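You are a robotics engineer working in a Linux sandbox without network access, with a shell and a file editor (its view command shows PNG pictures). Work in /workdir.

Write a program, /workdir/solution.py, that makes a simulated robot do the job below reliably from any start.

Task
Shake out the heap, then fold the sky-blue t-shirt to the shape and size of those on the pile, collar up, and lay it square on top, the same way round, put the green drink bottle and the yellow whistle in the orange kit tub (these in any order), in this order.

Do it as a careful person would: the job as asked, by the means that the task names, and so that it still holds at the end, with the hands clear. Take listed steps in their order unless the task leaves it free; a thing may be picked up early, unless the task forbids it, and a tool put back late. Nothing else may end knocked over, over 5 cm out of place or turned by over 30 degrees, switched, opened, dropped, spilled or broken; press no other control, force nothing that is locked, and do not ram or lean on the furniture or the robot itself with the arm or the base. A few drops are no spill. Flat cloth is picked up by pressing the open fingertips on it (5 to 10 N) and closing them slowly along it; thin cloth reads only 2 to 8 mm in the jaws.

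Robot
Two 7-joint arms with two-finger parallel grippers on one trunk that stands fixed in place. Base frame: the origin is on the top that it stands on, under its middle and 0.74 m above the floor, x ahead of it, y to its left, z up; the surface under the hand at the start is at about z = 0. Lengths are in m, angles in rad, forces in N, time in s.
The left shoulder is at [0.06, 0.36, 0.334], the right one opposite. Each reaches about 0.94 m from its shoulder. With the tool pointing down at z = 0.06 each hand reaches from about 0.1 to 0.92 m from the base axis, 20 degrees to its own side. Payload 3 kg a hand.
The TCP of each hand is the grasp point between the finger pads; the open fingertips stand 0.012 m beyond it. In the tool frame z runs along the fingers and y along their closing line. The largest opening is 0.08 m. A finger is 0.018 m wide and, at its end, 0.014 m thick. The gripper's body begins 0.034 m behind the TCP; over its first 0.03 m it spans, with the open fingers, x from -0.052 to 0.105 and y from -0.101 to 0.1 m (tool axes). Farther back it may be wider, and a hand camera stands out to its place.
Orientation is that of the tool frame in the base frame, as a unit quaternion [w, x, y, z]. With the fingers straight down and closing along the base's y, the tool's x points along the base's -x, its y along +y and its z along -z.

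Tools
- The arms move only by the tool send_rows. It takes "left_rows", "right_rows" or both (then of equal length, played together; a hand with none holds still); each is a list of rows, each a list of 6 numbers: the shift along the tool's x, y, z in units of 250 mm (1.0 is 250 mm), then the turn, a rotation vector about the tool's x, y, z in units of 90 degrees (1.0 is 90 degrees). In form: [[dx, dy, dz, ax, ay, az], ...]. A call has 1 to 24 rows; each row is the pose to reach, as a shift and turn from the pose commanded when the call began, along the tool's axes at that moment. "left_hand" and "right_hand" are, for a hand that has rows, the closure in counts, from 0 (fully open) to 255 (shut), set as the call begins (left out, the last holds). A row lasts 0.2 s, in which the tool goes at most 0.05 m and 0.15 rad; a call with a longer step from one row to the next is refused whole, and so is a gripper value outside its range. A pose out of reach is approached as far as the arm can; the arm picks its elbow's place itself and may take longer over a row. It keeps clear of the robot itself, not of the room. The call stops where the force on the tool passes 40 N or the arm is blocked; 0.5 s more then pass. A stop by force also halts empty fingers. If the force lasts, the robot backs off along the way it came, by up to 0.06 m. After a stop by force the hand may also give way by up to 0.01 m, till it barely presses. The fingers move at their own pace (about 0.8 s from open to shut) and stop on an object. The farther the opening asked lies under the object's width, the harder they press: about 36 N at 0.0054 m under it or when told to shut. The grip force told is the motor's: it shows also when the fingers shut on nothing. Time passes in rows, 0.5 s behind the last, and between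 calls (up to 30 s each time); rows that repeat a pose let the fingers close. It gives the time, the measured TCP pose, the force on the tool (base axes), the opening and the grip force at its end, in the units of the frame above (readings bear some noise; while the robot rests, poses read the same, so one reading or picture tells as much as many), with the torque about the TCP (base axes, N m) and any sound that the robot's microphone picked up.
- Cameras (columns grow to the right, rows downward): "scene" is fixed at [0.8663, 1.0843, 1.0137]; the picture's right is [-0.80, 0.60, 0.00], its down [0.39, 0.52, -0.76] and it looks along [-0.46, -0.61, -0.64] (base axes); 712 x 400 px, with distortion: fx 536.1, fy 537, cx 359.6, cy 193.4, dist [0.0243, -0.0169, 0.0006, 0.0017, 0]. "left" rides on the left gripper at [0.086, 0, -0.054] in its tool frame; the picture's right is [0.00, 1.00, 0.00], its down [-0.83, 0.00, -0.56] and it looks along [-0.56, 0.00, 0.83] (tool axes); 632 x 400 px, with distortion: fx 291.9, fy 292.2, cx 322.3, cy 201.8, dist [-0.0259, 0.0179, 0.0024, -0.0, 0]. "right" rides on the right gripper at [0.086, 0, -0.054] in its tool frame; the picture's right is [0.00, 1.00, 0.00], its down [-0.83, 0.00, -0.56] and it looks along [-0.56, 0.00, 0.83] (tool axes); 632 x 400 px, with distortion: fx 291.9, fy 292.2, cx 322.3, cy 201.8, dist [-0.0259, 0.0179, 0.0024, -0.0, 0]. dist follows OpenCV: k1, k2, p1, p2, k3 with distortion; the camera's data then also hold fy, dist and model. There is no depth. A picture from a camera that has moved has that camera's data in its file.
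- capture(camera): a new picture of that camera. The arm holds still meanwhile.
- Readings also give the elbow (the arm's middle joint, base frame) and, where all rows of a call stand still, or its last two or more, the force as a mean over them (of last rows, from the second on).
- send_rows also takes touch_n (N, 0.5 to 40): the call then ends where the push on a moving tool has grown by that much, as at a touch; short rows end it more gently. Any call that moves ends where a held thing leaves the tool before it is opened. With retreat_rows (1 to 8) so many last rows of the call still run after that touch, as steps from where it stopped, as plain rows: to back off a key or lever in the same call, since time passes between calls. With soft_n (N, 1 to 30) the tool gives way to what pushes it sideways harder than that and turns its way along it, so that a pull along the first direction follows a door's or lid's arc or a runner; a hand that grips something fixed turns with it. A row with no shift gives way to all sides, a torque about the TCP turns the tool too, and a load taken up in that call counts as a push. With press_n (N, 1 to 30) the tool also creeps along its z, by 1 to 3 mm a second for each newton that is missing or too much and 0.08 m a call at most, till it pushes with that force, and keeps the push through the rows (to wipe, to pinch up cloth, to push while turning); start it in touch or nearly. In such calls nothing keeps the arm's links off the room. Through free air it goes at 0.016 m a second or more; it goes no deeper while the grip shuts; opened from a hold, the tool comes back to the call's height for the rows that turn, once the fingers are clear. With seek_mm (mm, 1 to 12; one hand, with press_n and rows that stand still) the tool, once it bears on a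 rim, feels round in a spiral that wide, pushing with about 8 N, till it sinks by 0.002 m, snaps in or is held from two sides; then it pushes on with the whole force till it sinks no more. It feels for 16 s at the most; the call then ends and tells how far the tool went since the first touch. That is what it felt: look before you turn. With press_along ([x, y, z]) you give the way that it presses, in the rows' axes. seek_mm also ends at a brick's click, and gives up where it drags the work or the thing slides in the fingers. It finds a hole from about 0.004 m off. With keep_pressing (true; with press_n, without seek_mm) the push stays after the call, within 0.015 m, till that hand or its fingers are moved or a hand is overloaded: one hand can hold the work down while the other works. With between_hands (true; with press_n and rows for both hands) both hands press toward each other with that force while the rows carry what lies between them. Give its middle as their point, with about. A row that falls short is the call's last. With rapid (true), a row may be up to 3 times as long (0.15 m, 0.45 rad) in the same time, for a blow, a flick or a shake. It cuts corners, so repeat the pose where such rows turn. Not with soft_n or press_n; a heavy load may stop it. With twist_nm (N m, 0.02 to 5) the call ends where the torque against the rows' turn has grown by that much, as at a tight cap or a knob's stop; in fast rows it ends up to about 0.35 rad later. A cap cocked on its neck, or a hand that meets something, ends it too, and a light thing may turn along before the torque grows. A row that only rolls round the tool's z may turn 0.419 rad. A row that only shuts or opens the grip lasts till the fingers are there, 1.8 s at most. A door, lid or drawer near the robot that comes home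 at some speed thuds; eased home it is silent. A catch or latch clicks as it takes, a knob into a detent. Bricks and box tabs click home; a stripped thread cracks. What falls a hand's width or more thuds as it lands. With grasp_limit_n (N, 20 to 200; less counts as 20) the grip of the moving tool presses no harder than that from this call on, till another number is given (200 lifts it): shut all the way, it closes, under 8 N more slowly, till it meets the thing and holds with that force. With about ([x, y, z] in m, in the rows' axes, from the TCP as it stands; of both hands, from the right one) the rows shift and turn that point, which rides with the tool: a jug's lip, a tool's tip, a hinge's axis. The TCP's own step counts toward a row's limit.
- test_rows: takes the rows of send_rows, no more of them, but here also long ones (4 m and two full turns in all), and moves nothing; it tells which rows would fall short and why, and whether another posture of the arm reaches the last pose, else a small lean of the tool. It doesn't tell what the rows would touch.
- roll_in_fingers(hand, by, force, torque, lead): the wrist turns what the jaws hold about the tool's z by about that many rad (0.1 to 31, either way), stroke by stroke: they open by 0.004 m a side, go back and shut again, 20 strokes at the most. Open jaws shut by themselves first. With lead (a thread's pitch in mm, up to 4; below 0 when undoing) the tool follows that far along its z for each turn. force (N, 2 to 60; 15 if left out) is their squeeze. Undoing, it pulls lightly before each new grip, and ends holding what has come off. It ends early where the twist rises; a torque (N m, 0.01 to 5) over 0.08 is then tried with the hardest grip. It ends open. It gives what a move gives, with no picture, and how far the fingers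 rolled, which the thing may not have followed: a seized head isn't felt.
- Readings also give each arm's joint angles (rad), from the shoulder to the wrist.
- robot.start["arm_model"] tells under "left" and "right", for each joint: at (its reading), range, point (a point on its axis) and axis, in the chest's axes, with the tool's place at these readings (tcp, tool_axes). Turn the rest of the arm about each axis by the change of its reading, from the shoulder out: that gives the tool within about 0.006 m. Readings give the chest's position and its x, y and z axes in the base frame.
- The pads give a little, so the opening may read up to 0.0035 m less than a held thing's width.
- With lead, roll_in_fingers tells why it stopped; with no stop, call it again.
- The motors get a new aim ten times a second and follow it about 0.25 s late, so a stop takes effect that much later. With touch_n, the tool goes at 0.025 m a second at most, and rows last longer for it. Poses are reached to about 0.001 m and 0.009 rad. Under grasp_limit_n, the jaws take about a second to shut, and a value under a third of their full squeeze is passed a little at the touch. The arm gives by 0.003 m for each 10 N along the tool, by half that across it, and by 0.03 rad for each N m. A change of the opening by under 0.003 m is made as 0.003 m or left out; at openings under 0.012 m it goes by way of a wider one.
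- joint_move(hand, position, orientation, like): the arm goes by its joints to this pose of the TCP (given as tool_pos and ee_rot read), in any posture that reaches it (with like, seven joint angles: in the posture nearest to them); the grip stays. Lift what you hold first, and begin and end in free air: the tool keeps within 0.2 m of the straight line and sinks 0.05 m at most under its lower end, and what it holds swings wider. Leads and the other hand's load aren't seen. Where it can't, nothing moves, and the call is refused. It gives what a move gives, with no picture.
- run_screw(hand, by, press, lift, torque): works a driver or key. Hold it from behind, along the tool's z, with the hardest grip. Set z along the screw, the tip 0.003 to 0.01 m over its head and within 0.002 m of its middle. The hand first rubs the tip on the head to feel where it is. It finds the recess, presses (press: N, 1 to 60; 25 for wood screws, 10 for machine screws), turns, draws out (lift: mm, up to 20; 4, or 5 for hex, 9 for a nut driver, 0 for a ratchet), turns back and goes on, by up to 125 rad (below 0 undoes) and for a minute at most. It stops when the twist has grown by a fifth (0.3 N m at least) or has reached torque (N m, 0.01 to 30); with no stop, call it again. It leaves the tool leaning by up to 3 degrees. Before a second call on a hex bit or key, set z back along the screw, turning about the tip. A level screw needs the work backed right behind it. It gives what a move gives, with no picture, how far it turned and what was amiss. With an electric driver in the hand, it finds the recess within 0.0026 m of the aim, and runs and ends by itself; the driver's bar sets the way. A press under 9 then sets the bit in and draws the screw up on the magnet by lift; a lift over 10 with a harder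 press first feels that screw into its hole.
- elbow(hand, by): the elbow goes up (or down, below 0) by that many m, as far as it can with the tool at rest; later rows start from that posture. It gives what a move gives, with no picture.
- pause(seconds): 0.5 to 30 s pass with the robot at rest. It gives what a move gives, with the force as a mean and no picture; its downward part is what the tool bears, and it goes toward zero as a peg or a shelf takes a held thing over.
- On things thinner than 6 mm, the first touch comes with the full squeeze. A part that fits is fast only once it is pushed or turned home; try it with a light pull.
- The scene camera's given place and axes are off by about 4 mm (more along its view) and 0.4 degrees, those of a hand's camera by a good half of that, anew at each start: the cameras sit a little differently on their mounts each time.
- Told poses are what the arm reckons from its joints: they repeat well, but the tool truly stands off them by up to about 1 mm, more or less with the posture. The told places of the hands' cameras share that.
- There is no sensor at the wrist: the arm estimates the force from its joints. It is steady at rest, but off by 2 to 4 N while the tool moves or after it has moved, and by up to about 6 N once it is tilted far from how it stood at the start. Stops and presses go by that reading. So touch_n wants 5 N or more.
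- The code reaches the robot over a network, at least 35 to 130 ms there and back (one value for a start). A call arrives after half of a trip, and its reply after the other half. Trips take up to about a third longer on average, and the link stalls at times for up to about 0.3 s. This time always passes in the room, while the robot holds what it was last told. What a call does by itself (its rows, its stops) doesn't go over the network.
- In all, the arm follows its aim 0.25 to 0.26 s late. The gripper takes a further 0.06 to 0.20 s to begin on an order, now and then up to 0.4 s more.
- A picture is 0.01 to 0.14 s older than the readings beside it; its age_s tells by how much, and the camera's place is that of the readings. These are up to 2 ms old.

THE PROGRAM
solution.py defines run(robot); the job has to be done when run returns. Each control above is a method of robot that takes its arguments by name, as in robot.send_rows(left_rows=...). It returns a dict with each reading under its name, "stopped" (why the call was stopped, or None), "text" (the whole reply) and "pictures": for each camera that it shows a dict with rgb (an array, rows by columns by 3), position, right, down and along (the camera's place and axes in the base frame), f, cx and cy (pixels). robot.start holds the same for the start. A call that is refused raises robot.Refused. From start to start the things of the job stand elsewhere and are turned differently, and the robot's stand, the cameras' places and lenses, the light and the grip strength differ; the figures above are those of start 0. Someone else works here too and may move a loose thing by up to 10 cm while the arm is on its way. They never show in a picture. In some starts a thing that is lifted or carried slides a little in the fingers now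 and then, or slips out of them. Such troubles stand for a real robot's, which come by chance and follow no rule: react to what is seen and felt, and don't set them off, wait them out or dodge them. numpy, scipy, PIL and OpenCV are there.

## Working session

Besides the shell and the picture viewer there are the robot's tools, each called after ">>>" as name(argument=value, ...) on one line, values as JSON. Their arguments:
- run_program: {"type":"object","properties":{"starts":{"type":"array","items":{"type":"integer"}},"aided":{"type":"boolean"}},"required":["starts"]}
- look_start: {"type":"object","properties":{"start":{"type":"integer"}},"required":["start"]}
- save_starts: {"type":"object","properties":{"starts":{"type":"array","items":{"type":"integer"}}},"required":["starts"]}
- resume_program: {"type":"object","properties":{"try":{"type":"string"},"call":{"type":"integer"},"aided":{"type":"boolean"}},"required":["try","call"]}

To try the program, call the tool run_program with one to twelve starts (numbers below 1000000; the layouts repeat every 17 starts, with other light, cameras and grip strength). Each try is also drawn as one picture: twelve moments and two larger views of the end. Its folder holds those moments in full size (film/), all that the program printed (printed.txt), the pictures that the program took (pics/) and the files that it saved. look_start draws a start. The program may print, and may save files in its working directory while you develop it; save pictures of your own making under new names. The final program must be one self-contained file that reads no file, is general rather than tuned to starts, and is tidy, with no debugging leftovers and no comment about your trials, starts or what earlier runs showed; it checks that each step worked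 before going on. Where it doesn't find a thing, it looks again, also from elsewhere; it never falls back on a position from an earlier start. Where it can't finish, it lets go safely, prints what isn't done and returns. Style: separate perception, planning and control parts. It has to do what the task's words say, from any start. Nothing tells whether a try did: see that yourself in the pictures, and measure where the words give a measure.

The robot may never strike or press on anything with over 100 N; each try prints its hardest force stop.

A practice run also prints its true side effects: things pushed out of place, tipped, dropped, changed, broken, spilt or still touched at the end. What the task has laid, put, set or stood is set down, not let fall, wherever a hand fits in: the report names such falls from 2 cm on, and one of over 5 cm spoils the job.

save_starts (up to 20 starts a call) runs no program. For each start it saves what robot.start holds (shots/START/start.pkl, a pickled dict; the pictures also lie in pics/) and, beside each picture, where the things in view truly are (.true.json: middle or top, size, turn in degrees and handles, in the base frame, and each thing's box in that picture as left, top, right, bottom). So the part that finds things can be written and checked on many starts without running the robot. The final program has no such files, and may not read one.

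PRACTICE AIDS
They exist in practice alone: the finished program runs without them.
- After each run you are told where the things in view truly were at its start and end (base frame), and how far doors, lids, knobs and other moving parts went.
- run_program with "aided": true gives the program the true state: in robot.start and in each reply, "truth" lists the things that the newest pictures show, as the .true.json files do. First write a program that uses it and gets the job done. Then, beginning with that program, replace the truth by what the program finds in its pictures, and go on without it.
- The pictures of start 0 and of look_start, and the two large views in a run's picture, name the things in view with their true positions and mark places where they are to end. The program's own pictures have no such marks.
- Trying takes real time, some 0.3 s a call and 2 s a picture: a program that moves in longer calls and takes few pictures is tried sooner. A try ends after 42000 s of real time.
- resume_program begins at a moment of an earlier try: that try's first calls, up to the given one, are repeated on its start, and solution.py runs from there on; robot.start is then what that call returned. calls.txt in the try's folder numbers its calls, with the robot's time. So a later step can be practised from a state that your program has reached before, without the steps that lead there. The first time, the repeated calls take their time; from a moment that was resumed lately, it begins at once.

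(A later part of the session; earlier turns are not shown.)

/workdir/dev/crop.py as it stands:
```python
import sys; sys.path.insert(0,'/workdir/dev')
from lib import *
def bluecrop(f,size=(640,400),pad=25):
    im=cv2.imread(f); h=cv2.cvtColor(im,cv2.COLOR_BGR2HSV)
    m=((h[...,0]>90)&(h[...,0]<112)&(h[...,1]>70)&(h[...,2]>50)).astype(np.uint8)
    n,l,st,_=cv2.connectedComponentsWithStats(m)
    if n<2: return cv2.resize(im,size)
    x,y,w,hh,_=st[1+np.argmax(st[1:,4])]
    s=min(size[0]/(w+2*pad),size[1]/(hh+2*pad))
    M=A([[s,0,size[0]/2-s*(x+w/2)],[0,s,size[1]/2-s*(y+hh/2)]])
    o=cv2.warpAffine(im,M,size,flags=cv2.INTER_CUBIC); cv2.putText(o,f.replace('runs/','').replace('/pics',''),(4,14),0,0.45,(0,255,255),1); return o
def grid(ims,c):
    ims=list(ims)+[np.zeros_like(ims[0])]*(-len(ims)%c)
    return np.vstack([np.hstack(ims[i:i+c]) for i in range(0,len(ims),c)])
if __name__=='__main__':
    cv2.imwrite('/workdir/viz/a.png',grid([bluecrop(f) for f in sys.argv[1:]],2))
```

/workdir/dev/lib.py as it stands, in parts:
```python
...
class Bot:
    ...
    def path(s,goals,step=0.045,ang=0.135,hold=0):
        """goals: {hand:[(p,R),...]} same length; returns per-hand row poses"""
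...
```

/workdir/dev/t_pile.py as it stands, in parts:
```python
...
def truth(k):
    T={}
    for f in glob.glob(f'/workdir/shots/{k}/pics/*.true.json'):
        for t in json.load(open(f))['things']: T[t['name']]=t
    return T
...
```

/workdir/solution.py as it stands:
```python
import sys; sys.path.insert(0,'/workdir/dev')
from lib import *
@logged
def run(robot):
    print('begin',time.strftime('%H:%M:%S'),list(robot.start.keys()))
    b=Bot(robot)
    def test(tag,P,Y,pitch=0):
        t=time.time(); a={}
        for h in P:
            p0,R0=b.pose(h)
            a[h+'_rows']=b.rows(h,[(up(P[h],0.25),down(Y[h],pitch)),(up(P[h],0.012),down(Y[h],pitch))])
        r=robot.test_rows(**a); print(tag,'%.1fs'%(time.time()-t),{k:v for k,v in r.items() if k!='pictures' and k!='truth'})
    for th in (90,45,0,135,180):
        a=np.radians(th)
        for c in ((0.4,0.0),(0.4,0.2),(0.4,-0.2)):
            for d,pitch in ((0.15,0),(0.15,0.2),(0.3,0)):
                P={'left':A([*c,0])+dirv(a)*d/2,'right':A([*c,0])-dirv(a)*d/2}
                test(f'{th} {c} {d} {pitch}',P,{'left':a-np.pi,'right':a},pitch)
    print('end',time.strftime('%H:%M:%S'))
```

```bash
cd /workdir; cat dev/lib.py; echo ------; cat dev/mock.py; echo ------; cat dev/t_plan.py | head -80; echo -----; cat dev/t_pile.py | head -40; ls runs; cat shots/0/*true.json | head -c 2500; ls shots/0 shots/0/pics 2>/dev/null
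```

```text
import time, json, pickle
import numpy as np, cv2
from scipy.spatial.transform import Rotation as Rot, Slerp
A=np.array
def unit(v):
    v=np.asarray(v,float); return v/np.linalg.norm(v)
def frame(z,y):
    z=unit(z); y=np.asarray(y,float); y=unit(y-z*(y@z))
    return np.column_stack([np.cross(y,z),y,z])
def down(yaw=0.,pitch=0.):
    """fingers down; yaw about vertical; pitch>0 tips the fingers toward the heading"""
    return Rot.from_euler('ZY',[yaw,-pitch]).as_matrix()@np.diag([-1.,1,-1])
def gapc(g): return int(round(np.clip(255*(1-g/0.08),0,255)))
class Bot:
    def __init__(s,robot):
        s.r=robot; s.last=robot.start; s.t0=time.time(); s.n=0; s.truth=robot.start.get('truth')
        if 'left_tool_pos' not in s.last:
            s.last=robot.pause(seconds=0.5)
    def pose(s,h):
        q=s.last[h+'_ee_rot']
        return A(s.last[h+'_tool_pos'],float),Rot.from_quat([q[1],q[2],q[3],q[0]]).as_matrix()
    def note(s,r,tag=''):
        s.n+=1
        if 'left_tool_pos' in r: s.last=r
        if r.get('truth'): s.truth=r['truth']
        l=s.last
        print(f"[{s.n}] {tag} t={l['t']} real={time.time()-s.t0:.0f} stop={r.get('stopped')} L={l['left_tool_pos']} F={l['left_force']} g={l['left_finger_gap']} R={l['right_tool_pos']} F={l['right_force']} g={l['right_finger_gap']}",flush=True)
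        extra=[x for x in r['text'].split('\n') if not x.startswith(('left_','right_','chest','t:','left joints','right joints','taken'))]
        if extra: print('     ',extra,flush=True)
    def shirt(s):
        for t in s.truth or []:
            if t['name'].startswith('sky'): return t
    def rows(s,h,poses):
        p0,R0=s.pose(h)
        return [list(R0.T@(A(p)-p0)/0.25)+list(Rot.from_matrix(R0.T@R).as_rotvec()/(np.pi/2)) for p,R in poses]
    def play(s,left=None,right=None,lg=None,rg=None,tag='',**kw):
        n=len(left if left is not None else right)
        for i in range(0,n,24):
            a=dict(kw)
            if left is not None:
                a['left_rows']=s.rows('left',left[i:i+24])
                if lg is not None: a['left_hand']=gapc(lg)
            if right is not None:
                a['right_rows']=s.rows('right',right[i:i+24])
                if rg is not None: a['right_hand']=gapc(rg)
            r=s.r.send_rows(**a); s.note(r,tag)
            if r['stopped']: break
        return r
    def path(s,goals,step=0.045,ang=0.135,hold=0):
        """goals: {hand:[(p,R),...]} same length; returns per-hand row poses"""
        out={h:[] for h in goals}; cur={h:s.pose(h) for h in goals}
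        for k in range(len(next(iter(goals.values())))):
            n=1; nxt={}
            for h in goals:
                p,R=goals[h][k]; p=cur[h][0] if p is None else A(p,float); R=cur[h][1] if R is None else R
                nxt[h]=(p,R)
                n=max(n,int(np.ceil(np.linalg.norm(p-cur[h][0])/step)),int(np.ceil(Rot.from_matrix(cur[h][1].T@R).magnitude()/ang)))
            for h in goals:
                rv=Rot.from_matrix(cur[h][1].T@nxt[h][1]).as_rotvec()
                for i in range(1,n+1):
                    out[h].append((cur[h][0]+(nxt[h][0]-cur[h][0])*i/n,cur[h][1]@Rot.from_rotvec(rv*i/n).as_matrix()))
            cur=nxt
        for h in goals: out[h]+= [cur[h]]*hold
        return out
    def go(s,left=None,right=None,step=0.045,ang=0.135,hold=0,**kw):
        g={h:(v if isinstance(v,list) else [v]) for h,v in (('left',left),('right',right)) if v is not None}
        if kw.get('rapid') and step==0.045: step=0.1; ang=0.3
        return s.play(**s.path(g,step,ang,hold),**kw)
    def one(s,h,goal,g=None,**kw):
        return s.go(**{h:goal,h[0]+'g':g},**kw)
    def grip(s,h,g,n=1,**kw):
        a={h+'_rows':[[0]*6]*n,h+'_hand':gapc(g)}
        r=s.r.send_rows(**a,**kw); s.note(r,'grip'); return r
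    def cap(s,c):
        r=s.r.capture(camera=c); s.note(r,'cap '+c); 
        sh=s.shirt()
        if sh: print('      shirt',sh)
        return r['pictures'][c]
def cam_K(p): return A([[p['f'],0,p['cx']],[0,p.get('fy',p['f']),p['cy']],[0,0,1.]])
def cam_R(p):
    M=A([p['right'],p['down'],p['along']],float); u,_,vt=np.linalg.svd(M); return u@vt
def project(p,X):
    X=np.asarray(X,float); sh=X.shape[:-1]
    c=(X.reshape(-1,3)-A(p['position']))@cam_R(p).T
    z=np.maximum(c[:,2],1e-3); x=c[:,0]/z; y=c[:,1]/z
    k1,k2,p1,p2,k3=p['dist']; r2=np.minimum(x*x+y*y,2.5); d=1+k1*r2+k2*r2*r2+k3*r2**3
    u=(x*d+2*p1*x*y+p2*(r2+2*x*x))*p['f']+p['cx']; v=(y*d+p1*(r2+2*y*y)+2*p2*x*y)*p['fy']+p['cy']
    uv=np.stack([u,v],1); uv[c[:,2]<0.01]=-1e4
    return uv.reshape(sh+(2,))
def rays(p,uv):
    n=cv2.undistortPoints(np.asarray(uv,float).reshape(-1,1,2),cam_K(p),A(p['dist'],float)).reshape(-1,2)
    return np.column_stack([n,np.ones(len(n))])@cam_R(p)
def on_plane(p,uv,z=0.):
    d=rays(p,uv); o=A(p['position']); return o+d*((z-o[2])/d[:,2])[:,None]
def ortho(p,z=0.,x=(-0.15,0.85),y=(-0.8,0.9),res=0.002):
    xs=np.arange(x[0],x[1],res); ys=np.arange(y[0],y[1],res)
    G=np.stack(np.meshgrid(xs,ys,indexing='ij')+(np.full((len(xs),len(ys)),z),),-1)
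    uv=project(p,G).astype(np.float32)
    return cv2.remap(p['rgb'],uv[...,0],uv[...,1],cv2.INTER_LINEAR)
def load(path):
    p=json.load(open(path+'.json')); p['rgb']=cv2.imread(path+'.png')[:,:,::-1].copy(); return p
import os,re
def start_no(): return int(re.search(r'start(\d+)',os.getcwd()).group(1))
def short(sh):
    return 'h0 %s h1 %s s2 %s s3 %s n %s open %s top %s'%(*sh['own_corners'],sh['neck'],sh['lies_open'],sh['top_z'])
_note=Bot.note
def note2(s,r,tag=''):
    _note(s,r,tag)
    if s.shirt() and not tag.startswith('cap'): print('        ',short(s.shirt()),flush=True)
Bot.note=note2
def cap2(s,c):
    r=s.r.capture(camera=c); print('   cap',c,'real=%.0f'%(time.time()-s.t0),flush=True)
    if r.get('truth'): s.truth=r['truth']
    return r['pictures'][c]
Bot.cap=cap2
TILT=np.arctan2(0.56,0.83)
def eye(pos,yaw=0.,lean=0.):
    """TCP pose that puts the hand camera at pos, looking down (lean: toward the heading)"""
    R=down(yaw,lean-TILT); return A(pos)-R@A([0.086,0,-0.054]),R
def logged(f):
    def run(robot):
        import sys,traceback
        out=sys.stdout; sys.stdout=open('log.txt','w',buffering=1)
        try: f(robot); msg='ok'
        except Exception: traceback.print_exc(file=sys.stdout); msg=traceback.format_exc()[-200:]
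        sys.stdout=out; print(msg)
    return run
def ang(v): return np.arctan2(v[1],v[0])
def dirv(a): return A([np.cos(a),np.sin(a),0.])
SH={'left':A([0.06,0.36,0]),'right':A([0.06,-0.36,0])}
def fit_yaw(h,p,yaw):
    """unwrapped yaw inside the wrist's range at p"""
    az=ang(A(p)-SH[h]); mid=az+(0.83 if h=='right' else -0.83)
    return mid+(yaw-mid+np.pi)%(2*np.pi)-np.pi
def yaw_of(b,h):
    p,R=b.pose(h); return fit_yaw(h,p,ang(R[:,1])-np.pi/2)
def ypath(b,goals,step=0.045,ang_=0.135):
    """goals {hand:[(p,yaw,pitch[,step]),...]}: yaw is interpolated as a number (no wrap)"""
    cur={}
    for h in goals:
        p,R=b.pose(h); y=yaw_of(b,h); cur[h]=np.r_[p,y,np.arctan2(R[:,2]@dirv(y),-R[2,2])]
    out={h:[] for h in goals}
    for k in range(len(next(iter(goals.values())))):
        nxt={};n=1
        for h in goals:
            g=goals[h][k]; st=g[3] if len(g)>3 else step
            nxt[h]=np.r_[cur[h][:3] if g[0] is None else g[0],cur[h][3] if g[1] is None else g[1],g[2]]
            d=nxt[h]-cur[h]; n=max(n,int(np.ceil(np.linalg.norm(d[:3])/st-1e-6)),int(np.ceil(np.hypot(d[3],d[4])/ang_)))
        for h in goals:
            for i in range(1,n+1):
                v=cur[h]+(nxt[h]-cur[h])*i/n; out[h].append((v[:3],down(v[3],v[4])))
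        cur=nxt
    return out
def ygo(b,goals,fast=False,step=None,**kw):
    if fast: kw['rapid']=True
    return b.play(**ypath(b,goals,step or (0.09 if fast else 0.045),0.3 if fast else 0.135),**kw)
def still(b,hs,n,g,tag='',dz=0,**kw):
    a={}
    for h in hs:
        a[h+'_rows']=[[0.0004*((i+1)%2),0,dz/0.25,0,0,0] for i in range(n)]
        if g is not None: a[h+'_hand']=gapc(g)
    r=b.r.send_rows(**a,**kw); b.note(r,tag); return r
def up(p,z): return A([p[0],p[1],z])
def eye_goal(pos,yaw=0.,lean=0.17):
    p,R=eye(pos,yaw,lean); return (p,yaw,lean-TILT)
def leaned(h,p,yaw,pitch):
    R=down(yaw,pitch); v=A(p)-SH[h]; v[2]=0; u=unit(v); ax=np.cross(u,[0,0,1.])
    def state(t):
        Q=Rot.from_rotvec(ax*t).as_matrix()@R; f=A(p)-Q[:,2]*0.207-SH[h]-[0,0,0.334]
        a=unit(f-Q[:,2]*(f@Q[:,2])); w=f-a*0.088
        return Q,np.linalg.norm(w)
    Q,d=state(0); t=0
    while d>0.695 and t<0.9: t+=0.01; Q,d=state(t)
    while d<0.23 and t>-0.6 and p[2]<0.36: t-=0.01; Q,d=state(t)
    return Q
def ypath(b,goals,step=0.045,ang_=0.135):
    if not hasattr(b,'att'): b.att={}
    cur={}
    for h in goals:
        p,R=b.pose(h); y=yaw_of(b,h); cur[h]=np.r_[p,y,np.arctan2(R[:,2]@dirv(y),-R[2,2])]
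        if h in b.att and Rot.from_matrix(R.T@leaned(h,p,*b.att[h])).magnitude()<0.05: cur[h][3:]=b.att[h]
    out={h:[] for h in goals}; prev={h:b.pose(h) for h in goals}
    for k in range(len(next(iter(goals.values())))):
        nxt={};n=1
        for h in goals:
            g=goals[h][k]; st=g[3] if len(g)>3 else step
            nxt[h]=np.r_[cur[h][:3] if g[0] is None else g[0],cur[h][3] if g[1] is None else g[1],g[2]]
            d=nxt[h]-cur[h]; n=max(n,int(np.ceil(np.linalg.norm(d[:3])/st-1e-6)),int(np.ceil(np.hypot(d[3],d[4])/ang_)))
        for i in range(1,n+1):
            P={}
            for h in goals:
                v=cur[h]+(nxt[h]-cur[h])*i/n; P[h]=(v[:3],leaned(h,v[:3],v[3],v[4]))
            rv={h:Rot.from_matrix(prev[h][1].T@P[h][1]).as_rotvec() for h in goals}
            m=max(1,int(np.ceil(max(np.linalg.norm(x) for x in rv.values())/(ang_*1.08))))
            for h in goals:
                out[h]+=[(prev[h][0]+(P[h][0]-prev[h][0])*j/m,prev[h][1]@Rot.from_rotvec(rv[h]*j/m).as_matrix()) for j in range(1,m+1)]
            prev=P
        cur=nxt
    for h in goals: b.att[h]=cur[h][3:]
    return out
------
"""Kinematic stand-in for the robot: checks step sizes and reach only."""
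import sys,os,pickle,json; sys.path.insert(0,'/workdir/dev')
from lib import *
from kin import Kin
class Refused(Exception): pass
class Mock:
    Refused=Refused
    def __init__(s,k):
        s.start=pickle.load(open(f'/workdir/shots/{k}/start.pkl','rb')); s.truth=json.load(open(f'/workdir/shots/{k}/pics/000_scene.true.json'))['things']
        s.start['truth']=s.truth; s.t=0; s.K={h:Kin(s.start['arm_model'][h]) for h in ('left','right')}; s.q={h:s.K[h].at.copy() for h in s.K}
        s.P={h:s.K[h].fk(s.q[h])[:2] for h in s.K}; s.bad=[]; s.n=0
    def reply(s):
        r={'stopped':None,'text':'','t':round(s.t,1),'truth':s.truth,'pictures':s.start['pictures']}
        for h in s.K:
            q=Rot.from_matrix(s.P[h][1]).as_quat(); r.update({h+'_tool_pos':list(np.round(s.P[h][0],4).tolist()),h+'_ee_rot':[q[3],*q[:3]],h+'_force':[0,0,0],h+'_finger_gap':0.004})
        return r
    def send_rows(s,rapid=False,**kw):
        s.n+=1
        for h in s.K:
            rows=kw.get(h+'_rows')
            if rows is None: continue
            assert 1<=len(rows)<=24
            p0,R0=s.P[h]; n=len(rows)
            for i,r in enumerate(rows):
                p=p0+R0@A(r[:3])*0.25; R=R0@Rot.from_rotvec(A(r[3:])*np.pi/2).as_matrix(); f=3 if rapid else 1
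                assert np.linalg.norm(p-s.P[h][0])<=0.05*f and Rot.from_matrix(R.T@s.P[h][1]).magnitude()<=0.15*f,(s.n,h,i)
                s.q[h],e,a=s.K[h].ik(p,R,s.q[h]); s.P[h]=(p,R)
                rad=np.linalg.norm((p-SH[h])[:2])
                if e>0.002 or a>0.02: s.bad.append((s.n,h,i,np.round(p,2).tolist(),round(e,3),round(a,2),round(rad,2)))
        s.t+=0.2*n+0.6
        return s.reply()
    def capture(s,camera): return s.reply()
    def pause(s,seconds): s.t+=seconds; return s.reply()
------
from t_perc import *
import time
def reach(h,P): 
    r=np.linalg.norm(P-SHOULDER[h],axis=-1); return np.minimum(r-REACH[0],REACH[1]-r)
def pair(Pa,Pb):
    out=[]
    for L,R in ((Pa,Pb),(Pb,Pa)):
        out.append(np.minimum(np.minimum(reach('left',L),reach('right',R))+0.02,(L[...,1]-R[...,1]+0.12)))
    return np.maximum(*out)
ims=[]
for d in sorted(glob.glob('/workdir/runs/005_*'),key=lambda s:int(s.split('start')[1])):
    V=views(d)[:2]; M=TableMap(V)
    # bottle parked
    g=ndimage.binary_dilation(M.of('green'),iterations=9)&~M.of('orange','wood','yellow')
    class M2(TableMap):
        def of(s,*n):
            s.kind[g]=2; return TableMap.of(s,*n)
    M=M2(V)
    G=np.stack(np.meshgrid(np.arange(0.1,0.75,0.01),np.arange(-0.4,0.45,0.01),indexing='ij'),-1).reshape(-1,2)
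    res=[]
    for deg in list(range(-105,1,15))+[90,105,120,135,150,165,180]:
        th=np.radians(deg); F=Frame(np.zeros(2),th); W=lambda p:G+F.world(p)
        S={}
        S['cloth']=np.min([M.room(M.cloth_room,W(p)) for p in np.vstack([along_polygon(SHIRT_OUTLINE,0.04),SHIRT_OUTLINE,[[0.09,-0.03],[-.09,-.03],[.05,-0.05],[-.05,-0.05]]])],axis=0)
        hc=lambda p,ys:np.max([M.hand_clearance(W(p),th+y) for y in ys],axis=0)
        S['side']=np.min([hc([s*u,v],(0,np.pi)) for s in (-1,1) for u,v in ((0.145,0.018),(0.213,0.315))],axis=0)+0.01
        S['last']=np.min([hc([s*u,v],(s*np.pi/2,)) for s in (-1,1) for u,v in ((0.072,0.368),(0.072,-0.03),(0.145,0))],axis=0)+0.01
        S['rs']=np.min([pair(W([s*0.145,0.018]),W([s*0.213,0.315])) for s in (-1,1)],axis=0)
        S['rl']=np.min([pair(W([u,v]),W([-u,v])) for u,v in ((0.072,0.368),(0.072,-0.03),(0.145,0))],axis=0)
        m=np.min(list(S.values()),axis=0); i=np.argmax(m); res.append((deg,m[i],G[i]))
    print(d[-7:],' '.join('%d:%d'%(a,b*1000) for a,b,_ in res))
    im=cv2.applyColorMap((M.kind*28).astype(np.uint8),cv2.COLORMAP_TURBO); im[M.cloth_room<0]//=2; im[M.hand_room<0]=(im[M.hand_room<0]//2+[0,0,120])
    for deg,col in ((-45,(255,255,255)),(135,(0,0,0))):
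        a,b,o=[r for r in res if r[0]==deg][0]; cv2.polylines(im,[np.int32((Frame(o,np.radians(a)).world(SHIRT_OUTLINE)-M.xy[0,0])/M.CELL)[:,::-1]],True,col,1)
    ims.append(im)
cv2.imwrite('/workdir/viz/a.png',grid(ims,4))
-----
from t_perc import *
def truth(k):
    T={}
    for f in glob.glob(f'/workdir/shots/{k}/pics/*.true.json'):
        for t in json.load(open(f))['things']: T[t['name']]=t
    return T
if __name__=='__main__':
  ims=[]
  for k,i in ((13,1),(11,1),(10,1)):
    T=truth(k); v=views(f'/workdir/runs/005_start{k}')[i]; w=T['folded white t-shirt']; print(w,T.get('folded blue t-shirt'),T['shirt board'])
    im,px=canvas(v,w['centre'][:2],0.17,500,0.044)
    F=Frame(np.array(w['centre'][:2]),np.radians(w['yaw']-90)); cv2.polylines(im,[px(F.world(rectangle(w['size'][0]/2,-w['size'][1]/2,w['size'][1]/2)))],True,(0,0,255),1)
    b=white_patch(v.top(w['centre'],0.24,0.044)); cv2.polylines(im,[px(b.outline)],True,(255,0,0),1); ims.append(im)
  cv2.imwrite('/workdir/viz/a.png',grid(ims,3))
002_start2
003_start16
003_start2
004_start101
004_start118
004_start135
004_start152
004_start16
004_start169
004_start186
004_start203
004_start33
004_start50
004_start67
004_start84
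005_start0
005_start10
005_start11
005_start13
005_start15
005_start16
005_start2
005_start3
005_start5
005_start6
005_start7
005_start8
006_start2
007_start7
shots/0:
pics
start.pkl

shots/0/pics:
000_left.json
000_left.png
000_left.true.json
000_right.json
000_right.png
000_right.true.json
000_scene.json
000_scene.png
000_scene.true.jsoncat: 'shots/0/*true.json': No such file or directory
```

View /workdir/start0/pics/000_scene.png

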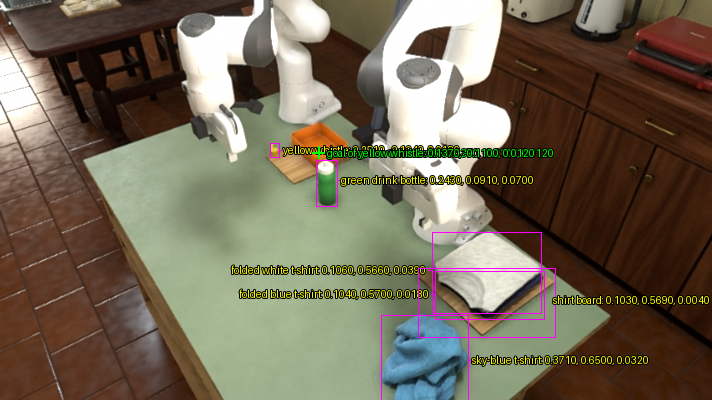

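```bash
cd /workdir; python3 - <<'E'
import json,glob,sys
sys.path.insert(0,'dev')
from t_pile import truth
T=truth(2)
for k,v in T.items(): print(v)
print()
for k in range(17):
    T=truth(k)
    def f(n):
        t=T.get(n)
        return '-' if t is None else '(%.2f,%.2f,%.3f|%s)'%(*t['centre'],t.get('yaw'))
    print(k,'heap',f('sky-blue t-shirt'),'pile',f('folded white t-shirt'),'tub',f('orange kit tub'),'bot',f('green drink bottle'),'wh',f('yellow whistle'))
E
cat dev/t_perc.py | head -30; cat dev/kin.py; cat runs/005_start2/log.txt | head -40 | cut -c1-220
```

```text
{'name': 'sky-blue t-shirt', 'centre': [0.513, -0.086, 0.032], 'corners': [[0.442, 0.014, 0.004], [0.412, -0.035, 0.004], [0.561, -0.203, 0.008], [0.611, -0.13, 0.002]], 'top_z': 0.111, 'own_corners': [[0.434, -0.09, 0.001], [0.506, -0.081, 0.001], [0.562, -0.184, 0.001], [0.458, -0.009, 0.001]], 'lies_open': 0.2, 'neck': [0.597, -0.108, 0.005], 'box': [-7, 64, 141, 205]}
{'name': 'green drink bottle', 'centre': [0.466, 0.195, 0.078], 'size': [0.054, 0.054, 0.14], 'yaw': 94.0, 'tilt': 0, 'foot_top_z': [0.008, 0.148], 'box': [220, 87, 282, 161]}
{'name': 'tub', 'top': [0.579, 0.254, 0.012], 'size': [0.154, 0.114], 'yaw': 94.0}
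{'name': 'yellow whistle', 'centre': [0.428, 0.3, 0.019], 'size': [0.024, 0.048, 0.019], 'yaw': 99.0, 'tilt': 25, 'foot_top_z': [0.0, 0.038], 'box': [329, 57, 352, 98]}
{'name': 'orange kit tub', 'centre': [0.579, 0.254, 0.033], 'size': [0.16, 0.12, 0.05], 'yaw': 94.0, 'tilt': 0, 'foot_top_z': [0.008, 0.058], 'box': [244, 142, 362, 231]}
{'name': 'football kit board', 'centre': [0.537, 0.251, 0.004], 'size': [0.17, 0.21, 0.008], 'yaw': 94.0, 'tilt': 0, 'foot_top_z': [0.0, 0.008], 'box': [232, 74, 361, 160]}

0 heap (0.37,0.65,0.032|None) pile (0.11,0.57,0.039|-89.0) tub - bot (0.24,0.09,0.070|150.0) wh (0.25,-0.19,0.018|-34.0)
1 heap (0.51,0.06,0.032|None) pile - tub (0.56,0.41,0.033|94.0) bot (0.47,0.22,0.027|-172.0) wh (0.44,0.47,0.018|155.0)
2 heap (0.51,-0.09,0.032|None) pile - tub (0.58,0.25,0.033|94.0) bot (0.47,0.20,0.078|94.0) wh (0.43,0.30,0.019|99.0)
3 heap (0.51,-0.05,0.032|None) pile - tub (0.56,0.31,0.033|91.0) bot (0.45,0.26,0.078|91.0) wh (0.44,0.37,0.018|-141.0)
4 heap (0.32,-0.49,0.032|None) pile (0.59,-0.44,0.039|96.0) tub (0.56,0.30,0.033|93.0) bot (0.48,0.10,0.027|-174.0) wh (0.42,0.38,0.018|144.0)
5 heap (0.51,-0.00,0.032|None) pile - tub (0.57,0.37,0.033|89.0) bot (0.45,0.32,0.078|89.0) wh (0.46,0.42,0.018|70.0)
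6 heap (0.51,-0.04,0.032|None) pile - tub (0.58,0.31,0.033|90.0) bot (0.46,0.23,0.078|70.0) wh (0.45,0.34,0.018|-1.0)
7 heap (0.51,0.06,0.032|None) pile - tub (0.56,0.41,0.033|90.0) bot (0.45,0.36,0.078|90.0) wh (0.42,0.47,0.018|-154.0)
8 heap (0.51,-0.04,0.032|None) pile - tub (0.58,0.30,0.033|92.0) bot (0.46,0.25,0.078|92.0) wh (0.46,0.36,0.018|-178.0)
9 heap (0.32,-0.45,0.032|None) pile (0.59,-0.33,0.039|94.0) tub (0.56,0.36,0.033|90.0) bot (0.52,0.17,0.027|4.0) wh (0.42,0.46,0.010|-99.0)
10 heap (0.26,-0.51,0.032|None) pile (0.54,-0.45,0.039|93.0) tub (0.53,0.25,0.033|86.0) bot (0.41,0.21,0.078|86.0) wh (0.43,0.36,0.011|-129.0)
11 heap (0.27,-0.46,0.032|None) pile (0.55,-0.37,0.039|94.0) tub (0.52,0.37,0.033|89.0) bot (0.44,0.20,0.070|81.0) wh (0.41,0.44,0.018|15.0)
12 heap (0.51,-0.09,0.032|None) pile - tub (0.56,0.26,0.033|90.0) bot (0.50,0.11,0.070|-9.0) wh (0.41,0.35,0.015|-60.0)
13 heap (0.51,-0.04,0.032|None) pile (0.57,-0.38,0.039|104.0) tub (0.56,0.31,0.033|90.0) bot (0.45,0.26,0.078|90.0) wh (0.46,0.34,0.018|-141.0)
14 heap (0.51,0.06,0.032|None) pile - tub (0.57,0.41,0.033|93.0) bot (0.46,0.25,0.070|-156.0) wh (0.40,0.47,0.012|140.0)
15 heap (0.31,0.64,0.032|None) pile - tub - bot (0.20,-0.11,0.078|-85.0) wh (0.22,-0.24,0.018|-50.0)
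16 heap (0.51,-0.05,0.032|None) pile - tub (0.58,0.31,0.033|90.0) bot (0.46,0.26,0.078|90.0) wh (0.48,0.36,0.018|-77.0)
import sys,glob; sys.path.insert(0,'/workdir/dev')
from lib import load,ortho,json
from crop import grid
from sheet import hand_pics
from main import *
def canvas(v,c,half,px=360,z=0.003):
    t=v.top(c,half,z,2*half/px); uv=v.project(np.dstack([t.xy,np.full(t.xy.shape[:2],z)])).astype(np.float32)
    im=np.clip(cv2.remap(v.rgb,uv,None,cv2.INTER_LINEAR),0,255).astype(np.uint8)[:,:,::-1].copy()
    return im,lambda p:np.int32(np.round((np.asarray(p)[...,:2]-t.corner)/t.cell)[...,::-1])
def views(d):
    cast={}; out=[]
    for f in hand_pics(d):
        h=f.split('_')[-1]; v=View(load(f),cast.get(h)); cast[h]=v.cast; v.name=f; out.append(v)
    return out
if __name__=='__main__':
    ims=[];P=[]
    for d in sorted(glob.glob('/workdir/runs/005_*')):
        V=views(d)
        for v in V[2:-1]:
            s=find_shirt(v,v.origin[:2]); im,px=canvas(v,s.centre,0.3,300)
            cv2.polylines(im,[px(s.outline)],True,(255,255,255),1)
            for p,n in farthest_corners(s): cv2.line(im,px(p),px(p+n*0.03),(0,0,255),2)
            h=find_hem(s)
            if h: cv2.line(im,px(h[0]),px(h[1]),(0,255,255),1); cv2.circle(im,px(h[0]),4,(0,255,255))
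            cv2.putText(im,v.name[18:].replace('/pics','')+' print=%d'%shows_print(s),(4,12),0,0.4,(0,255,255),1); ims.append(im)
        for v in V[:2]:
            s=find_shirt(v,v.origin[:2])
            if s and s.whole and len(ims)%3==0:
                im,px=canvas(v,s.centre,0.2,300)
                for p,n in farthest_corners(s): cv2.line(im,px(p),px(p+n*0.02),(0,0,255),2)
import pickle, numpy as np
from scipy.spatial.transform import Rotation as Rot
A=np.array
def rod(a,t):
    K=A([[0,-a[2],a[1]],[a[2],0,-a[0]],[-a[1],a[0],0]]); return np.eye(3)+np.sin(t)*K+(1-np.cos(t))*K@K
class Kin:
    def __init__(s,m,chest=(0,0,0.334)):
        s.at=A(m['at']); s.lo,s.hi=A(m['range']).T; s.pt=A(m['point'])+chest; s.ax=A(m['axis']); s.ax/=np.linalg.norm(s.ax,axis=1)[:,None]
        s.tcp=A(m['tcp'])+chest; u,_,v=np.linalg.svd(A(m['tool_axes']).T); s.R0=u@v
    def fk(s,q):
        R=np.eye(3); t=np.zeros(3); P=[];W=[]
        for i in range(7):
            P.append(R@s.pt[i]+t); W.append(R@s.ax[i])
            Q=rod(s.ax[i],q[i]-s.at[i]); t=t+R@(s.pt[i]-Q@s.pt[i]); R=R@Q
        return R@s.tcp+t,R@s.R0,A(P),A(W)
    def ik(s,p,R,q,it=60):
        q=A(q,float); mid=(s.lo+s.hi)/2; half=(s.hi-s.lo)/2
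        for k in range(it):
            x,Q,P,W=s.fk(q); e=np.r_[p-x,0.3*Rot.from_matrix(R@Q.T).as_rotvec()]
            if np.linalg.norm(e)<3e-4 and k>3: break
            J=np.vstack([np.cross(W,x-P).T,0.3*W.T])
            free=np.ones(7)
            for _ in range(2):
                Jf=J*free; Ji=Jf.T@np.linalg.inv(Jf@Jf.T+1e-4*np.eye(6))
                u=(q-mid)/half; g=-0.3*u**7; g[2]-=0.05*q[2]
                dq=Ji@e+(np.eye(7)-Ji@Jf)@(g*free)*(k<10)
                free=free*~(((q>=s.hi-1e-6)&(dq>0))|((q<=s.lo+1e-6)&(dq<0)))
            dq*=min(1,0.3/np.abs(dq).max()+1e-9) if np.abs(dq).max()>0 else 1
            q=np.clip(q+dq,s.lo,s.hi)
        x,Q,_,_=s.fk(q)
        return q,np.linalg.norm(p-x),Rot.from_matrix(R@Q.T).magnitude()
def kins(s=0):
    d=pickle.load(open(f'/workdir/shots/{s}/start.pkl','rb'))
    return {h:Kin(d['arm_model'][h]) for h in ('left','right')}
if __name__=='__main__':
    import sys; sys.path.insert(0,'/workdir/dev')
    from lib import down
    K=kins(0)['right']
    for pitch in (-0.6,-0.3,0,0.3,0.6,0.9):
        out=[]
        for z in (0.012,0.07,0.15,0.3,0.45,0.55,0.65):
            ok=[]
            for rs in (np.arange(0.5,1.0,0.01),np.arange(0.5,0.05,-0.01)):
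                q=A([0,0.2,0,2.0,0,0.8,0.]); last=None
                for r in rs:
                    q,e,a=K.ik(A([0.06+r,-0.36,z]),down(0,pitch),q)
                    if e>0.002 or a>0.01: break
                    last=r
                ok.append(last)
            out.append('z%.2f:%s-%s'%(z,*['%.2f'%x if x else '--' for x in ok[::-1]]))
        print(pitch,' '.join(out))
2 same 0.07 0.05
[1] survey t=1.4 real=7 stop=None L=[0.3861, 0.3603, 0.5355] F=[0.7, -0.5, -0.8] g=0.0801 R=[0.386, -0.2996, 0.5356] F=[0.0, 0.8, -0.7] g=0.0801
         h0 [0.434, -0.09, 0.001] h1 [0.506, -0.081, 0.001] s2 [0.562, -0.184, 0.001] s3 [0.458, -0.009, 0.001] n [0.597, -0.108, 0.005] open 0.2 top 0.111
   cap left real=9
   cap right real=10
   cap scene real=12
[2] down t=4.8 real=90 stop=None L=[0.4591, 0.002, 0.0141] F=[-2.0, -0.3, 9.3] g=0.0502 R=[0.5715, -0.1826, 0.014] F=[-1.4, 2.3, 8.7] g=0.0499
         h0 [0.434, -0.09, 0.001] h1 [0.506, -0.082, 0.001] s2 [0.564, -0.183, 0.001] s3 [0.459, -0.01, 0.001] n [0.597, -0.108, 0.005] open 0.2 top 0.111
[3] close t=6.3 real=233 stop=None L=[0.4588, 0.0009, 0.0138] F=[-1.6, -2.6, 10.3] g=0.0035 R=[0.5729, -0.1819, 0.0137] F=[2.8, 1.8, 13.2] g=0.0053
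         h0 [0.434, -0.089, 0.001] h1 [0.507, -0.082, 0.001] s2 [0.57, -0.178, 0.011] s3 [0.464, -0.009, 0.013] n [0.598, -0.109, 0.005] open 0.19 top 0.11
[4] lift t=9.8 real=817 stop=None L=[0.5788, 0.1476, 0.3765] F=[1.2, -2.2, 0.7] g=0.0035 R=[0.5805, -0.3208, 0.3736] F=[-2.4, 3.0, -0.4] g=0.0044
         h0 [0.555, 0.038, 0.074] h1 [0.554, -0.263, 0.098] s2 [0.58, -0.316, 0.371] s3 [0.578, 0.136, 0.375] n [0.586, -0.09, 0.267] open 0.17 top 0.386
   cap scene real=833
[5] lay1 t=12.6 real=1470 stop=None L=[0.3508, 0.1348, 0.0253] F=[-0.6, -1.5, 0.9] g=0.0035 R=[0.3489, -0.3054, 0.0258] F=[0.5, 2.8, 0.5] g=0.0044
         h0 [0.582, 0.024, 0.002] h1 [0.614, -0.267, 0.002] s2 [0.349, -0.3, 0.023] s3 [0.351, 0.123, 0.024] n [0.46, -0.092, 0.008] open 0.61 top 0.039
[6] open t=15.3 real=1615 stop=None L=[0.351, 0.1349, 0.0252] F=[-0.7, -1.3, 1.1] g=0.0504 R=[0.3488, -0.3061, 0.0258] F=[0.8, 1.2, 0.7] g=0.0495
         h0 [0.582, 0.024, 0.002] h1 [0.614, -0.267, 0.002] s2 [0.331, -0.301, 0.006] s3 [0.345, 0.125, 0.012] n [0.461, -0.092, 0.006] open 0.63 top 0.035
[7] look first t=17.7 real=1664 stop=None L=[0.3602, 0.4307, 0.3198] F=[0.7, -1.1, -1.2] g=0.0801 R=[0.5142, -0.0871, 0.4371] F=[2.1, 1.8, -0.4] g=0.0796
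         h0 [0.582, 0.024, 0.002] h1 [0.614, -0.267, 0.002] s2 [0.331, -0.3, 0.003] s3 [0.345, 0.125, 0.012] n [0.461, -0.092, 0.006] open 0.63 top 0.035
   cap right real=1666
   cap scene real=1667
[8] down t=20.6 real=1701 stop=None L=[0.5689, 0.0177, 0.0167] F=[-1.4, -1.1, 8.0] g=0.0499 R=[0.5975, -0.263, 0.0141] F=[-2.4, 0.5, 9.3] g=0.0497
         h0 [0.581, 0.025, 0.001] h1 [0.614, -0.267, 0.003] s2 [0.331, -0.3, 0.003] s3 [0.345, 0.125, 0.012] n [0.461, -0.092, 0.006] open 0.63 top 0.035
[9] close t=22.7 real=1768 stop=None L=[0.5696, 0.0176, 0.0167] F=[-0.2, -2.6, 11.5] g=0.0044 R=[0.5987, -0.263, 0.014] F=[0.9, 2.0, 12.2] g=0.0029
         h0 [0.569, 0.023, 0.001] h1 [0.6, -0.262, 0.001] s2 [0.356, -0.311, 0.003] s3 [0.357, 0.121, 0.009] n [0.475, -0.094, 0.006] open 0.59 top 0.033
[10] lift2 t=25.2 real=1856 stop=None L=[0.3361, 0.0563, 0.4966] F=[-0.4, -2.0, 0.4] g=0.0044 R=[0.3335, -0.2286, 0.4955] F=[-0.4, -0.1, 0.3] g=0.0026
         h0 [0.336, 0.062, 0.48] h1 [0.334, -0.228, 0.483] s2 [0.287, -0.243, 0.167] s3 [0.231, 0.075, 0.247] n [0.269, -0.007, 0.132] open 0.23 top 0.501
   cap scene real=1861
[11] lay2 t=28.3 real=1971 stop=None L=[0.6789, 0.0515, 0.0227] F=[-0.8, 0.5, 1.9] g=0.0044 R=[0.6797, -0.227, 0.0237] F=[0.5, 0.1, 0.4] g=0.0029
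         h0 [0.679, 0.057, 0.007] h1 [0.681, -0.226, 0.011] s2 [0.365, -0.254, 0.014] s3 [0.445, 0.092, 0.024] n [0.323, -0.007, 0.002] open 0.85 top 0.039
[12] open t=30.5 real=2023 stop=None L=[0.68, 0.0518, 0.0217] F=[-0.3, -0.1, 1.1] g=0.0605 R=[0.6808, -0.2271, 0.0224] F=[-0.4, 1.2, 0.7] g=0.0594
         h0 [0.682, 0.063, 0.008] h1 [0.701, -0.224, 0.011] s2 [0.365, -0.254, 0.014] s3 [0.446, 0.093, 0.025] n [0.324, -0.007, 0.002] open 0.87 top 0.039
[13] look second t=33.4 real=2051 stop=None L=[0.3625, 0.4323, 0.3207] F=[-0.7, -1.1, 0.6] g=0.0801 R=[0.5265, -0.0865, 0.4357] F=[1.2, 0.5, 1.7] g=0.0801
         h0 [0.681, 0.063, 0.008] h1 [0.701, -0.224, 0.011] s2 [0.365, -0.254, 0.014] s3 [0.446, 0.093, 0.025] n [0.324, -0.007, 0.002] open 0.87 top 0.039
   cap right real=2053
   cap scene real=2054
```

```bash
cd /workdir; ls runs/005_start2 runs/005_start2/*/ | head -60; cat runs/005_start2/solution.py 2>/dev/null | head -120; nproc; free -g
```

```text
runs/005_start2:
calls.txt
film
film.png
log.txt
pics
printed.txt
solution.py

runs/005_start2/film/:
00_0s.png
01_2s.png
02_10s.png
03_10s.png
04_15s.png
05_18s.png
06_18s.png
07_25s.png
08_25s.png
09_30s.png
10_34s.png
11_34s.png

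runs/005_start2/pics/:
000_left.json
000_left.png
000_right.json
000_right.png
000_scene.json
000_scene.png
002_left.json
002_left.png
003_right.json
003_right.png
004_scene.json
004_scene.png
009_scene.json
009_scene.png
014_right.json
014_right.png
015_scene.json
015_scene.png
020_scene.json
020_scene.png
025_right.json
025_right.png
026_scene.json
026_scene.png
import sys; sys.path.insert(0,'/workdir/dev')
from lib import *
PLAN={3:('same',.045,.05),5:('flip',.045,.05),7:('rot+',.045,.04),8:('rot-',.045,.05),13:('same',.10,.04),16:('same',.045,.03),
      2:('same',.07,.05),6:('flip',.10,.04),0:('flip',.07,.05),11:('rot+',.07,.05),10:('rot-',.10,.04),15:('flip',.045,.04)}
@logged
def run(robot):
    b=Bot(robot); k=start_no()%17; how,speed,hemgap=PLAN[k]; print(k,how,speed,hemgap)
    H=('left','right')
    ygo(b,{'left':[eye_goal([0.33,0.36,0.62])],'right':[eye_goal([0.33,-0.3,0.62])]},fast=True,tag='survey')
    b.cap('left'); b.cap('right'); b.cap('scene')
    def key(i): return A(b.shirt()['own_corners'][i])
    def pinch(P,Y,gap,zs=0.17):
        ygo(b,{h:[(up(P[h],zs),Y[h],0,0.09),(up(P[h],0.06),Y[h],0,0.06),(up(P[h],0.025),Y[h],0,0.04),(up(P[h],0.014),Y[h],0),(up(P[h],0.012),Y[h],0)] for h in P},fast=True,tag='down',**{h[0]+'g':gap for h in P})
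        still(b,P,5,0,'close',dz=0.002)
    def look(c,name):
        h='left' if c[1]>0 else 'right'; o='right' if h=='left' else 'left'
        ygo(b,{h:[(up(b.pose(h)[0],0.12),None,0),eye_goal([c[0]-0.02,c[1],0.52])],o:[(up(b.pose(o)[0],0.12),None,0),(A([0.36,SH[o][1]*1.2,0.32]),0.,0)]},fast=True,tag='look '+name,lg=0.08,rg=0.08)
        b.cap(h); b.cap('scene')
    def sleeve_points():
        a=ang(key(2)-A(b.shirt()['centre']))-np.radians(117); Q=Rot.from_euler('z',a)
        return key(2)+Q.apply([-0.012,-0.004,0]),key(3)+Q.apply([-0.005,-0.012,0])
    c=A(b.shirt()['centre']); cy=c[1]; dx=0
    S=sleeve_points()
    if abs(cy)>0.3:
        h='left' if cy>0 else 'right'; sg=np.sign(cy)
        p=max(S,key=lambda q:q[0]) if k in (0,11,15) else min(S,key=lambda q:abs(q[1]))
        if k==10: p=max(S,key=lambda q:q[0])
        y=fit_yaw(h,p,ang(c-p)); az=ang(p-SH[h])
        if abs(y-az)>np.pi/2: y-=np.sign(y-az)*np.pi
        cy=0.05 if sg>0 else -0.06; dx=0.05 if sg>0 else 0
        pinch({h:p},{h:y},0.05)
        mid=A([0.47,0.35,0.03]) if sg>0 else A([0.33,-0.27,0.03])
        zz={0:0.03,15:0.2,11:0.03,10:0.2}[k]
        ygo(b,{h:[(up(p,0.04),None,0),(up(mid,zz+0.03),None,0),(A([0.42+2*dx,cy-sg*0.12,0.03]),None,0)]},tag='drag')
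        still(b,[h],3,0.05,'open'); look([0.42,cy],'dragged')
        S=(key(2),key(3))
    P=dict(zip(H,sorted(S,key=lambda q:-q[1])))
    Y={h:fit_yaw(h,P[h],ang(P[o]-P[h])) for h,o in (H,H[::-1])}
    pinch(P,Y,0.05)
    def pair(c,a,d,z,*st):
        return {'left':(A([c[0],c[1],z])+dirv(a)*d/2,a-np.pi,0,*st),'right':(A([c[0],c[1],z])-dirv(a)*d/2,a,0,*st)}
    def both(ws,**kw): return ygo(b,{h:[w[h] for w in ws] for h in H},**kw)
    q=np.pi/2; m=(P['left']+P['right'])/2; a0=ang(P['left']-P['right']); d0=np.linalg.norm(P['left']-P['right'])
    both([pair(m,a0,d0+0.03,0.15),pair([0.5+dx,cy],q,0.40,0.38),pair([0.58+dx,cy],q,0.47,0.42),pair([0.58+dx,cy],q,0.47,0.5),pair([0.58+dx,cy],q,0.47,0.40),pair([0.58+dx,cy],q,0.47,0.48),pair([0.58+dx,cy],q,0.47,0.38)],fast=True,step=0.1,tag='lift')
    b.cap('scene')
    both([pair([0.62+dx,cy],q,0.47,0.31),pair([0.40+dx,cy],q,0.46,0.06),pair([0.35+dx,cy],q,0.44,0.025)],fast=True,step=0.06,tag='lay1')
    still(b,H,3,0.05,'open'); look([0.48+dx,cy],'first')
    h0,h1=key(0),key(1); n=A(b.shirt()['neck'])
    if np.linalg.norm(h0-h1)<0.2: return
    Pl,Pr=sorted((h0,h1),key=lambda q:-q[1]); a0=ang(Pl-Pr); inn=dirv(a0+q); inn*=np.sign(inn@(n-h0))
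    P={'left':Pl+inn*(hemgap/2-0.008)-dirv(a0)*0.004,'right':Pr+inn*(hemgap/2-0.008)+dirv(a0)*0.004}
    pinch(P,{'left':a0-np.pi,'right':a0},hemgap)
    m=(P['left']+P['right'])/2; d=max(np.linalg.norm(P['left']-P['right']),0.285)
    a,u,e={'same':(q,A([1,0.]),A([0.68,cy])),'flip':(q,A([-1,0.]),A([0.27+dx*1.4,cy])),
           'rot+':(0.25,A([-np.sin(.25),np.cos(.25)]),A([0.40,cy+0.12])),'rot-':(0.25,-A([-np.sin(.25),np.cos(.25)]),A([0.47,cy-0.16]))}[how]
    s0=e-u*0.40
    both([pair(m,a0,d,0.1),pair([0.46,cy],q,d,0.46),pair([0.46,cy],q,d,0.56),pair([0.46,cy],q,d,0.47),pair(s0*0.7+0.3*A([0.46,cy]),a,d,0.50)],fast=True,step=0.1,tag='lift2')
    b.cap('scene')
    both([pair(s0,a,d,0.42),pair(e-u*0.05,a,d,0.06),pair(e,a,d-0.005,0.022,0.04)],fast=True,step=speed,tag='lay2')
    still(b,H,3,hemgap+0.01,'open'); look(e-u*0.19,'second')
2
               total        used        free      shared  buff/cache   available
Mem:               3           0           3           0           0           3
Swap:              0           0           0
```

```bash
cd /workdir; cat dev/sheet.py; python3 dev/t_perc.py; python3 -c "
from PIL import Image; print(Image.open('viz/a.png').size)"; cat dev/t_perc.py | tail -15
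```

```text
import sys,glob; sys.path.insert(0,'/workdir/dev')
from lib import *
from crop import grid
def hand_pics(d): return [f[:-4] for f in sorted(glob.glob(d+'/pics/*.png')) if 'scene' not in f and '000_' not in f]
def top(f,size=0.62,px=460,z=0.005,c=None):
    p=load(f)
    if c is None:
        h=cv2.cvtColor(p['rgb'],cv2.COLOR_RGB2HSV); m=((h[...,0]>90)&(h[...,0]<112)&(h[...,1]>60)&(h[...,2]>50)).astype(np.uint8)
        n,l,st,ce=cv2.connectedComponentsWithStats(m); 
        if n<2: return np.zeros((px,px,3),np.uint8)
        x,y,w,hh,_=st[1+np.argmax(st[1:,4])]; c=on_plane(p,[[x+w/2,y+hh/2]])[0]
    r=size/px; im=ortho(p,z,(c[0]-size/2,c[0]+size/2-1e-9),(c[1]-size/2,c[1]+size/2-1e-9),r)[:px,:px,::-1].copy()
    cv2.putText(im,f.replace('/workdir/','').replace('runs/','').replace('/pics',''),(4,14),0,0.45,(0,255,255),1); return im
if __name__=='__main__':
    i=int(sys.argv[1]); cv2.imwrite(sys.argv[2],grid([top(hand_pics(d)[i],px=360) for d in sys.argv[3:]],4))
start0/pics/002_left [0.133 0.57 ] 0.026 None
start10/pics/003_right [ 0.531 -0.445] 0.032 None
start11/pics/003_right [ 0.551 -0.373] 0.0363 (array([ 0.555, -0.374]), np.float64(4.8), array([0.176, 0.212]))
start13/pics/003_right [ 0.563 -0.378] 0.0357 (array([ 0.566, -0.379]), np.float64(14.4), array([0.176, 0.209]))
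start15/pics/002_left [0.112 0.579] 0.0171 None
start16/pics/003_right [ 0.504 -0.394] 0.0359 None
start2/pics/003_right [ 0.461 -0.479] 0.0354 None
start3/pics/003_right [ 0.55  -0.381] 0.0365 (array([ 0.554, -0.382]), np.float64(19.8), array([0.177, 0.211]))
start5/pics/003_right [ 0.551 -0.362] 0.0369 (array([ 0.554, -0.363]), np.float64(-5.6), array([0.178, 0.212]))
start6/pics/003_right [ 0.543 -0.449] 0.0314 None
start7/pics/003_right [ 0.49  -0.328] 0.036 (array([ 0.493, -0.329]), np.float64(3.0), array([0.176, 0.21 ]))
start8/pics/003_right [ 0.447 -0.432] 0.0366 None
(1500, 1200)
            cv2.polylines(im,[px(s.outline)],True,(255,255,255),1)
            for p,n in farthest_corners(s): cv2.line(im,px(p),px(p+n*0.03),(0,0,255),2)
            h=find_hem(s)
            if h: cv2.line(im,px(h[0]),px(h[1]),(0,255,255),1); cv2.circle(im,px(h[0]),4,(0,255,255))
            cv2.putText(im,v.name[18:].replace('/pics','')+' print=%d'%shows_print(s),(4,12),0,0.4,(0,255,255),1); ims.append(im)
        for v in V[:2]:
            s=find_shirt(v,v.origin[:2])
            if s and s.whole and len(ims)%3==0:
                im,px=canvas(v,s.centre,0.2,300)
                for p,n in farthest_corners(s): cv2.line(im,px(p),px(p+n*0.02),(0,0,255),2)
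                ims.append(im)
            t=v.top(v.origin[:2],0.5,0.044,0.004); b=white_patch(t)
            if b is not None:
                p=find_pile(v,b.centre); print(v.name[18:],b.centre.round(3),round(b.area,4),p and (p.frame.origin.round(3),round(np.degrees(p.frame.angle),1),p.size.round(3)))
    cv2.imwrite('/workdir/viz/a.png',grid(ims,5))
```

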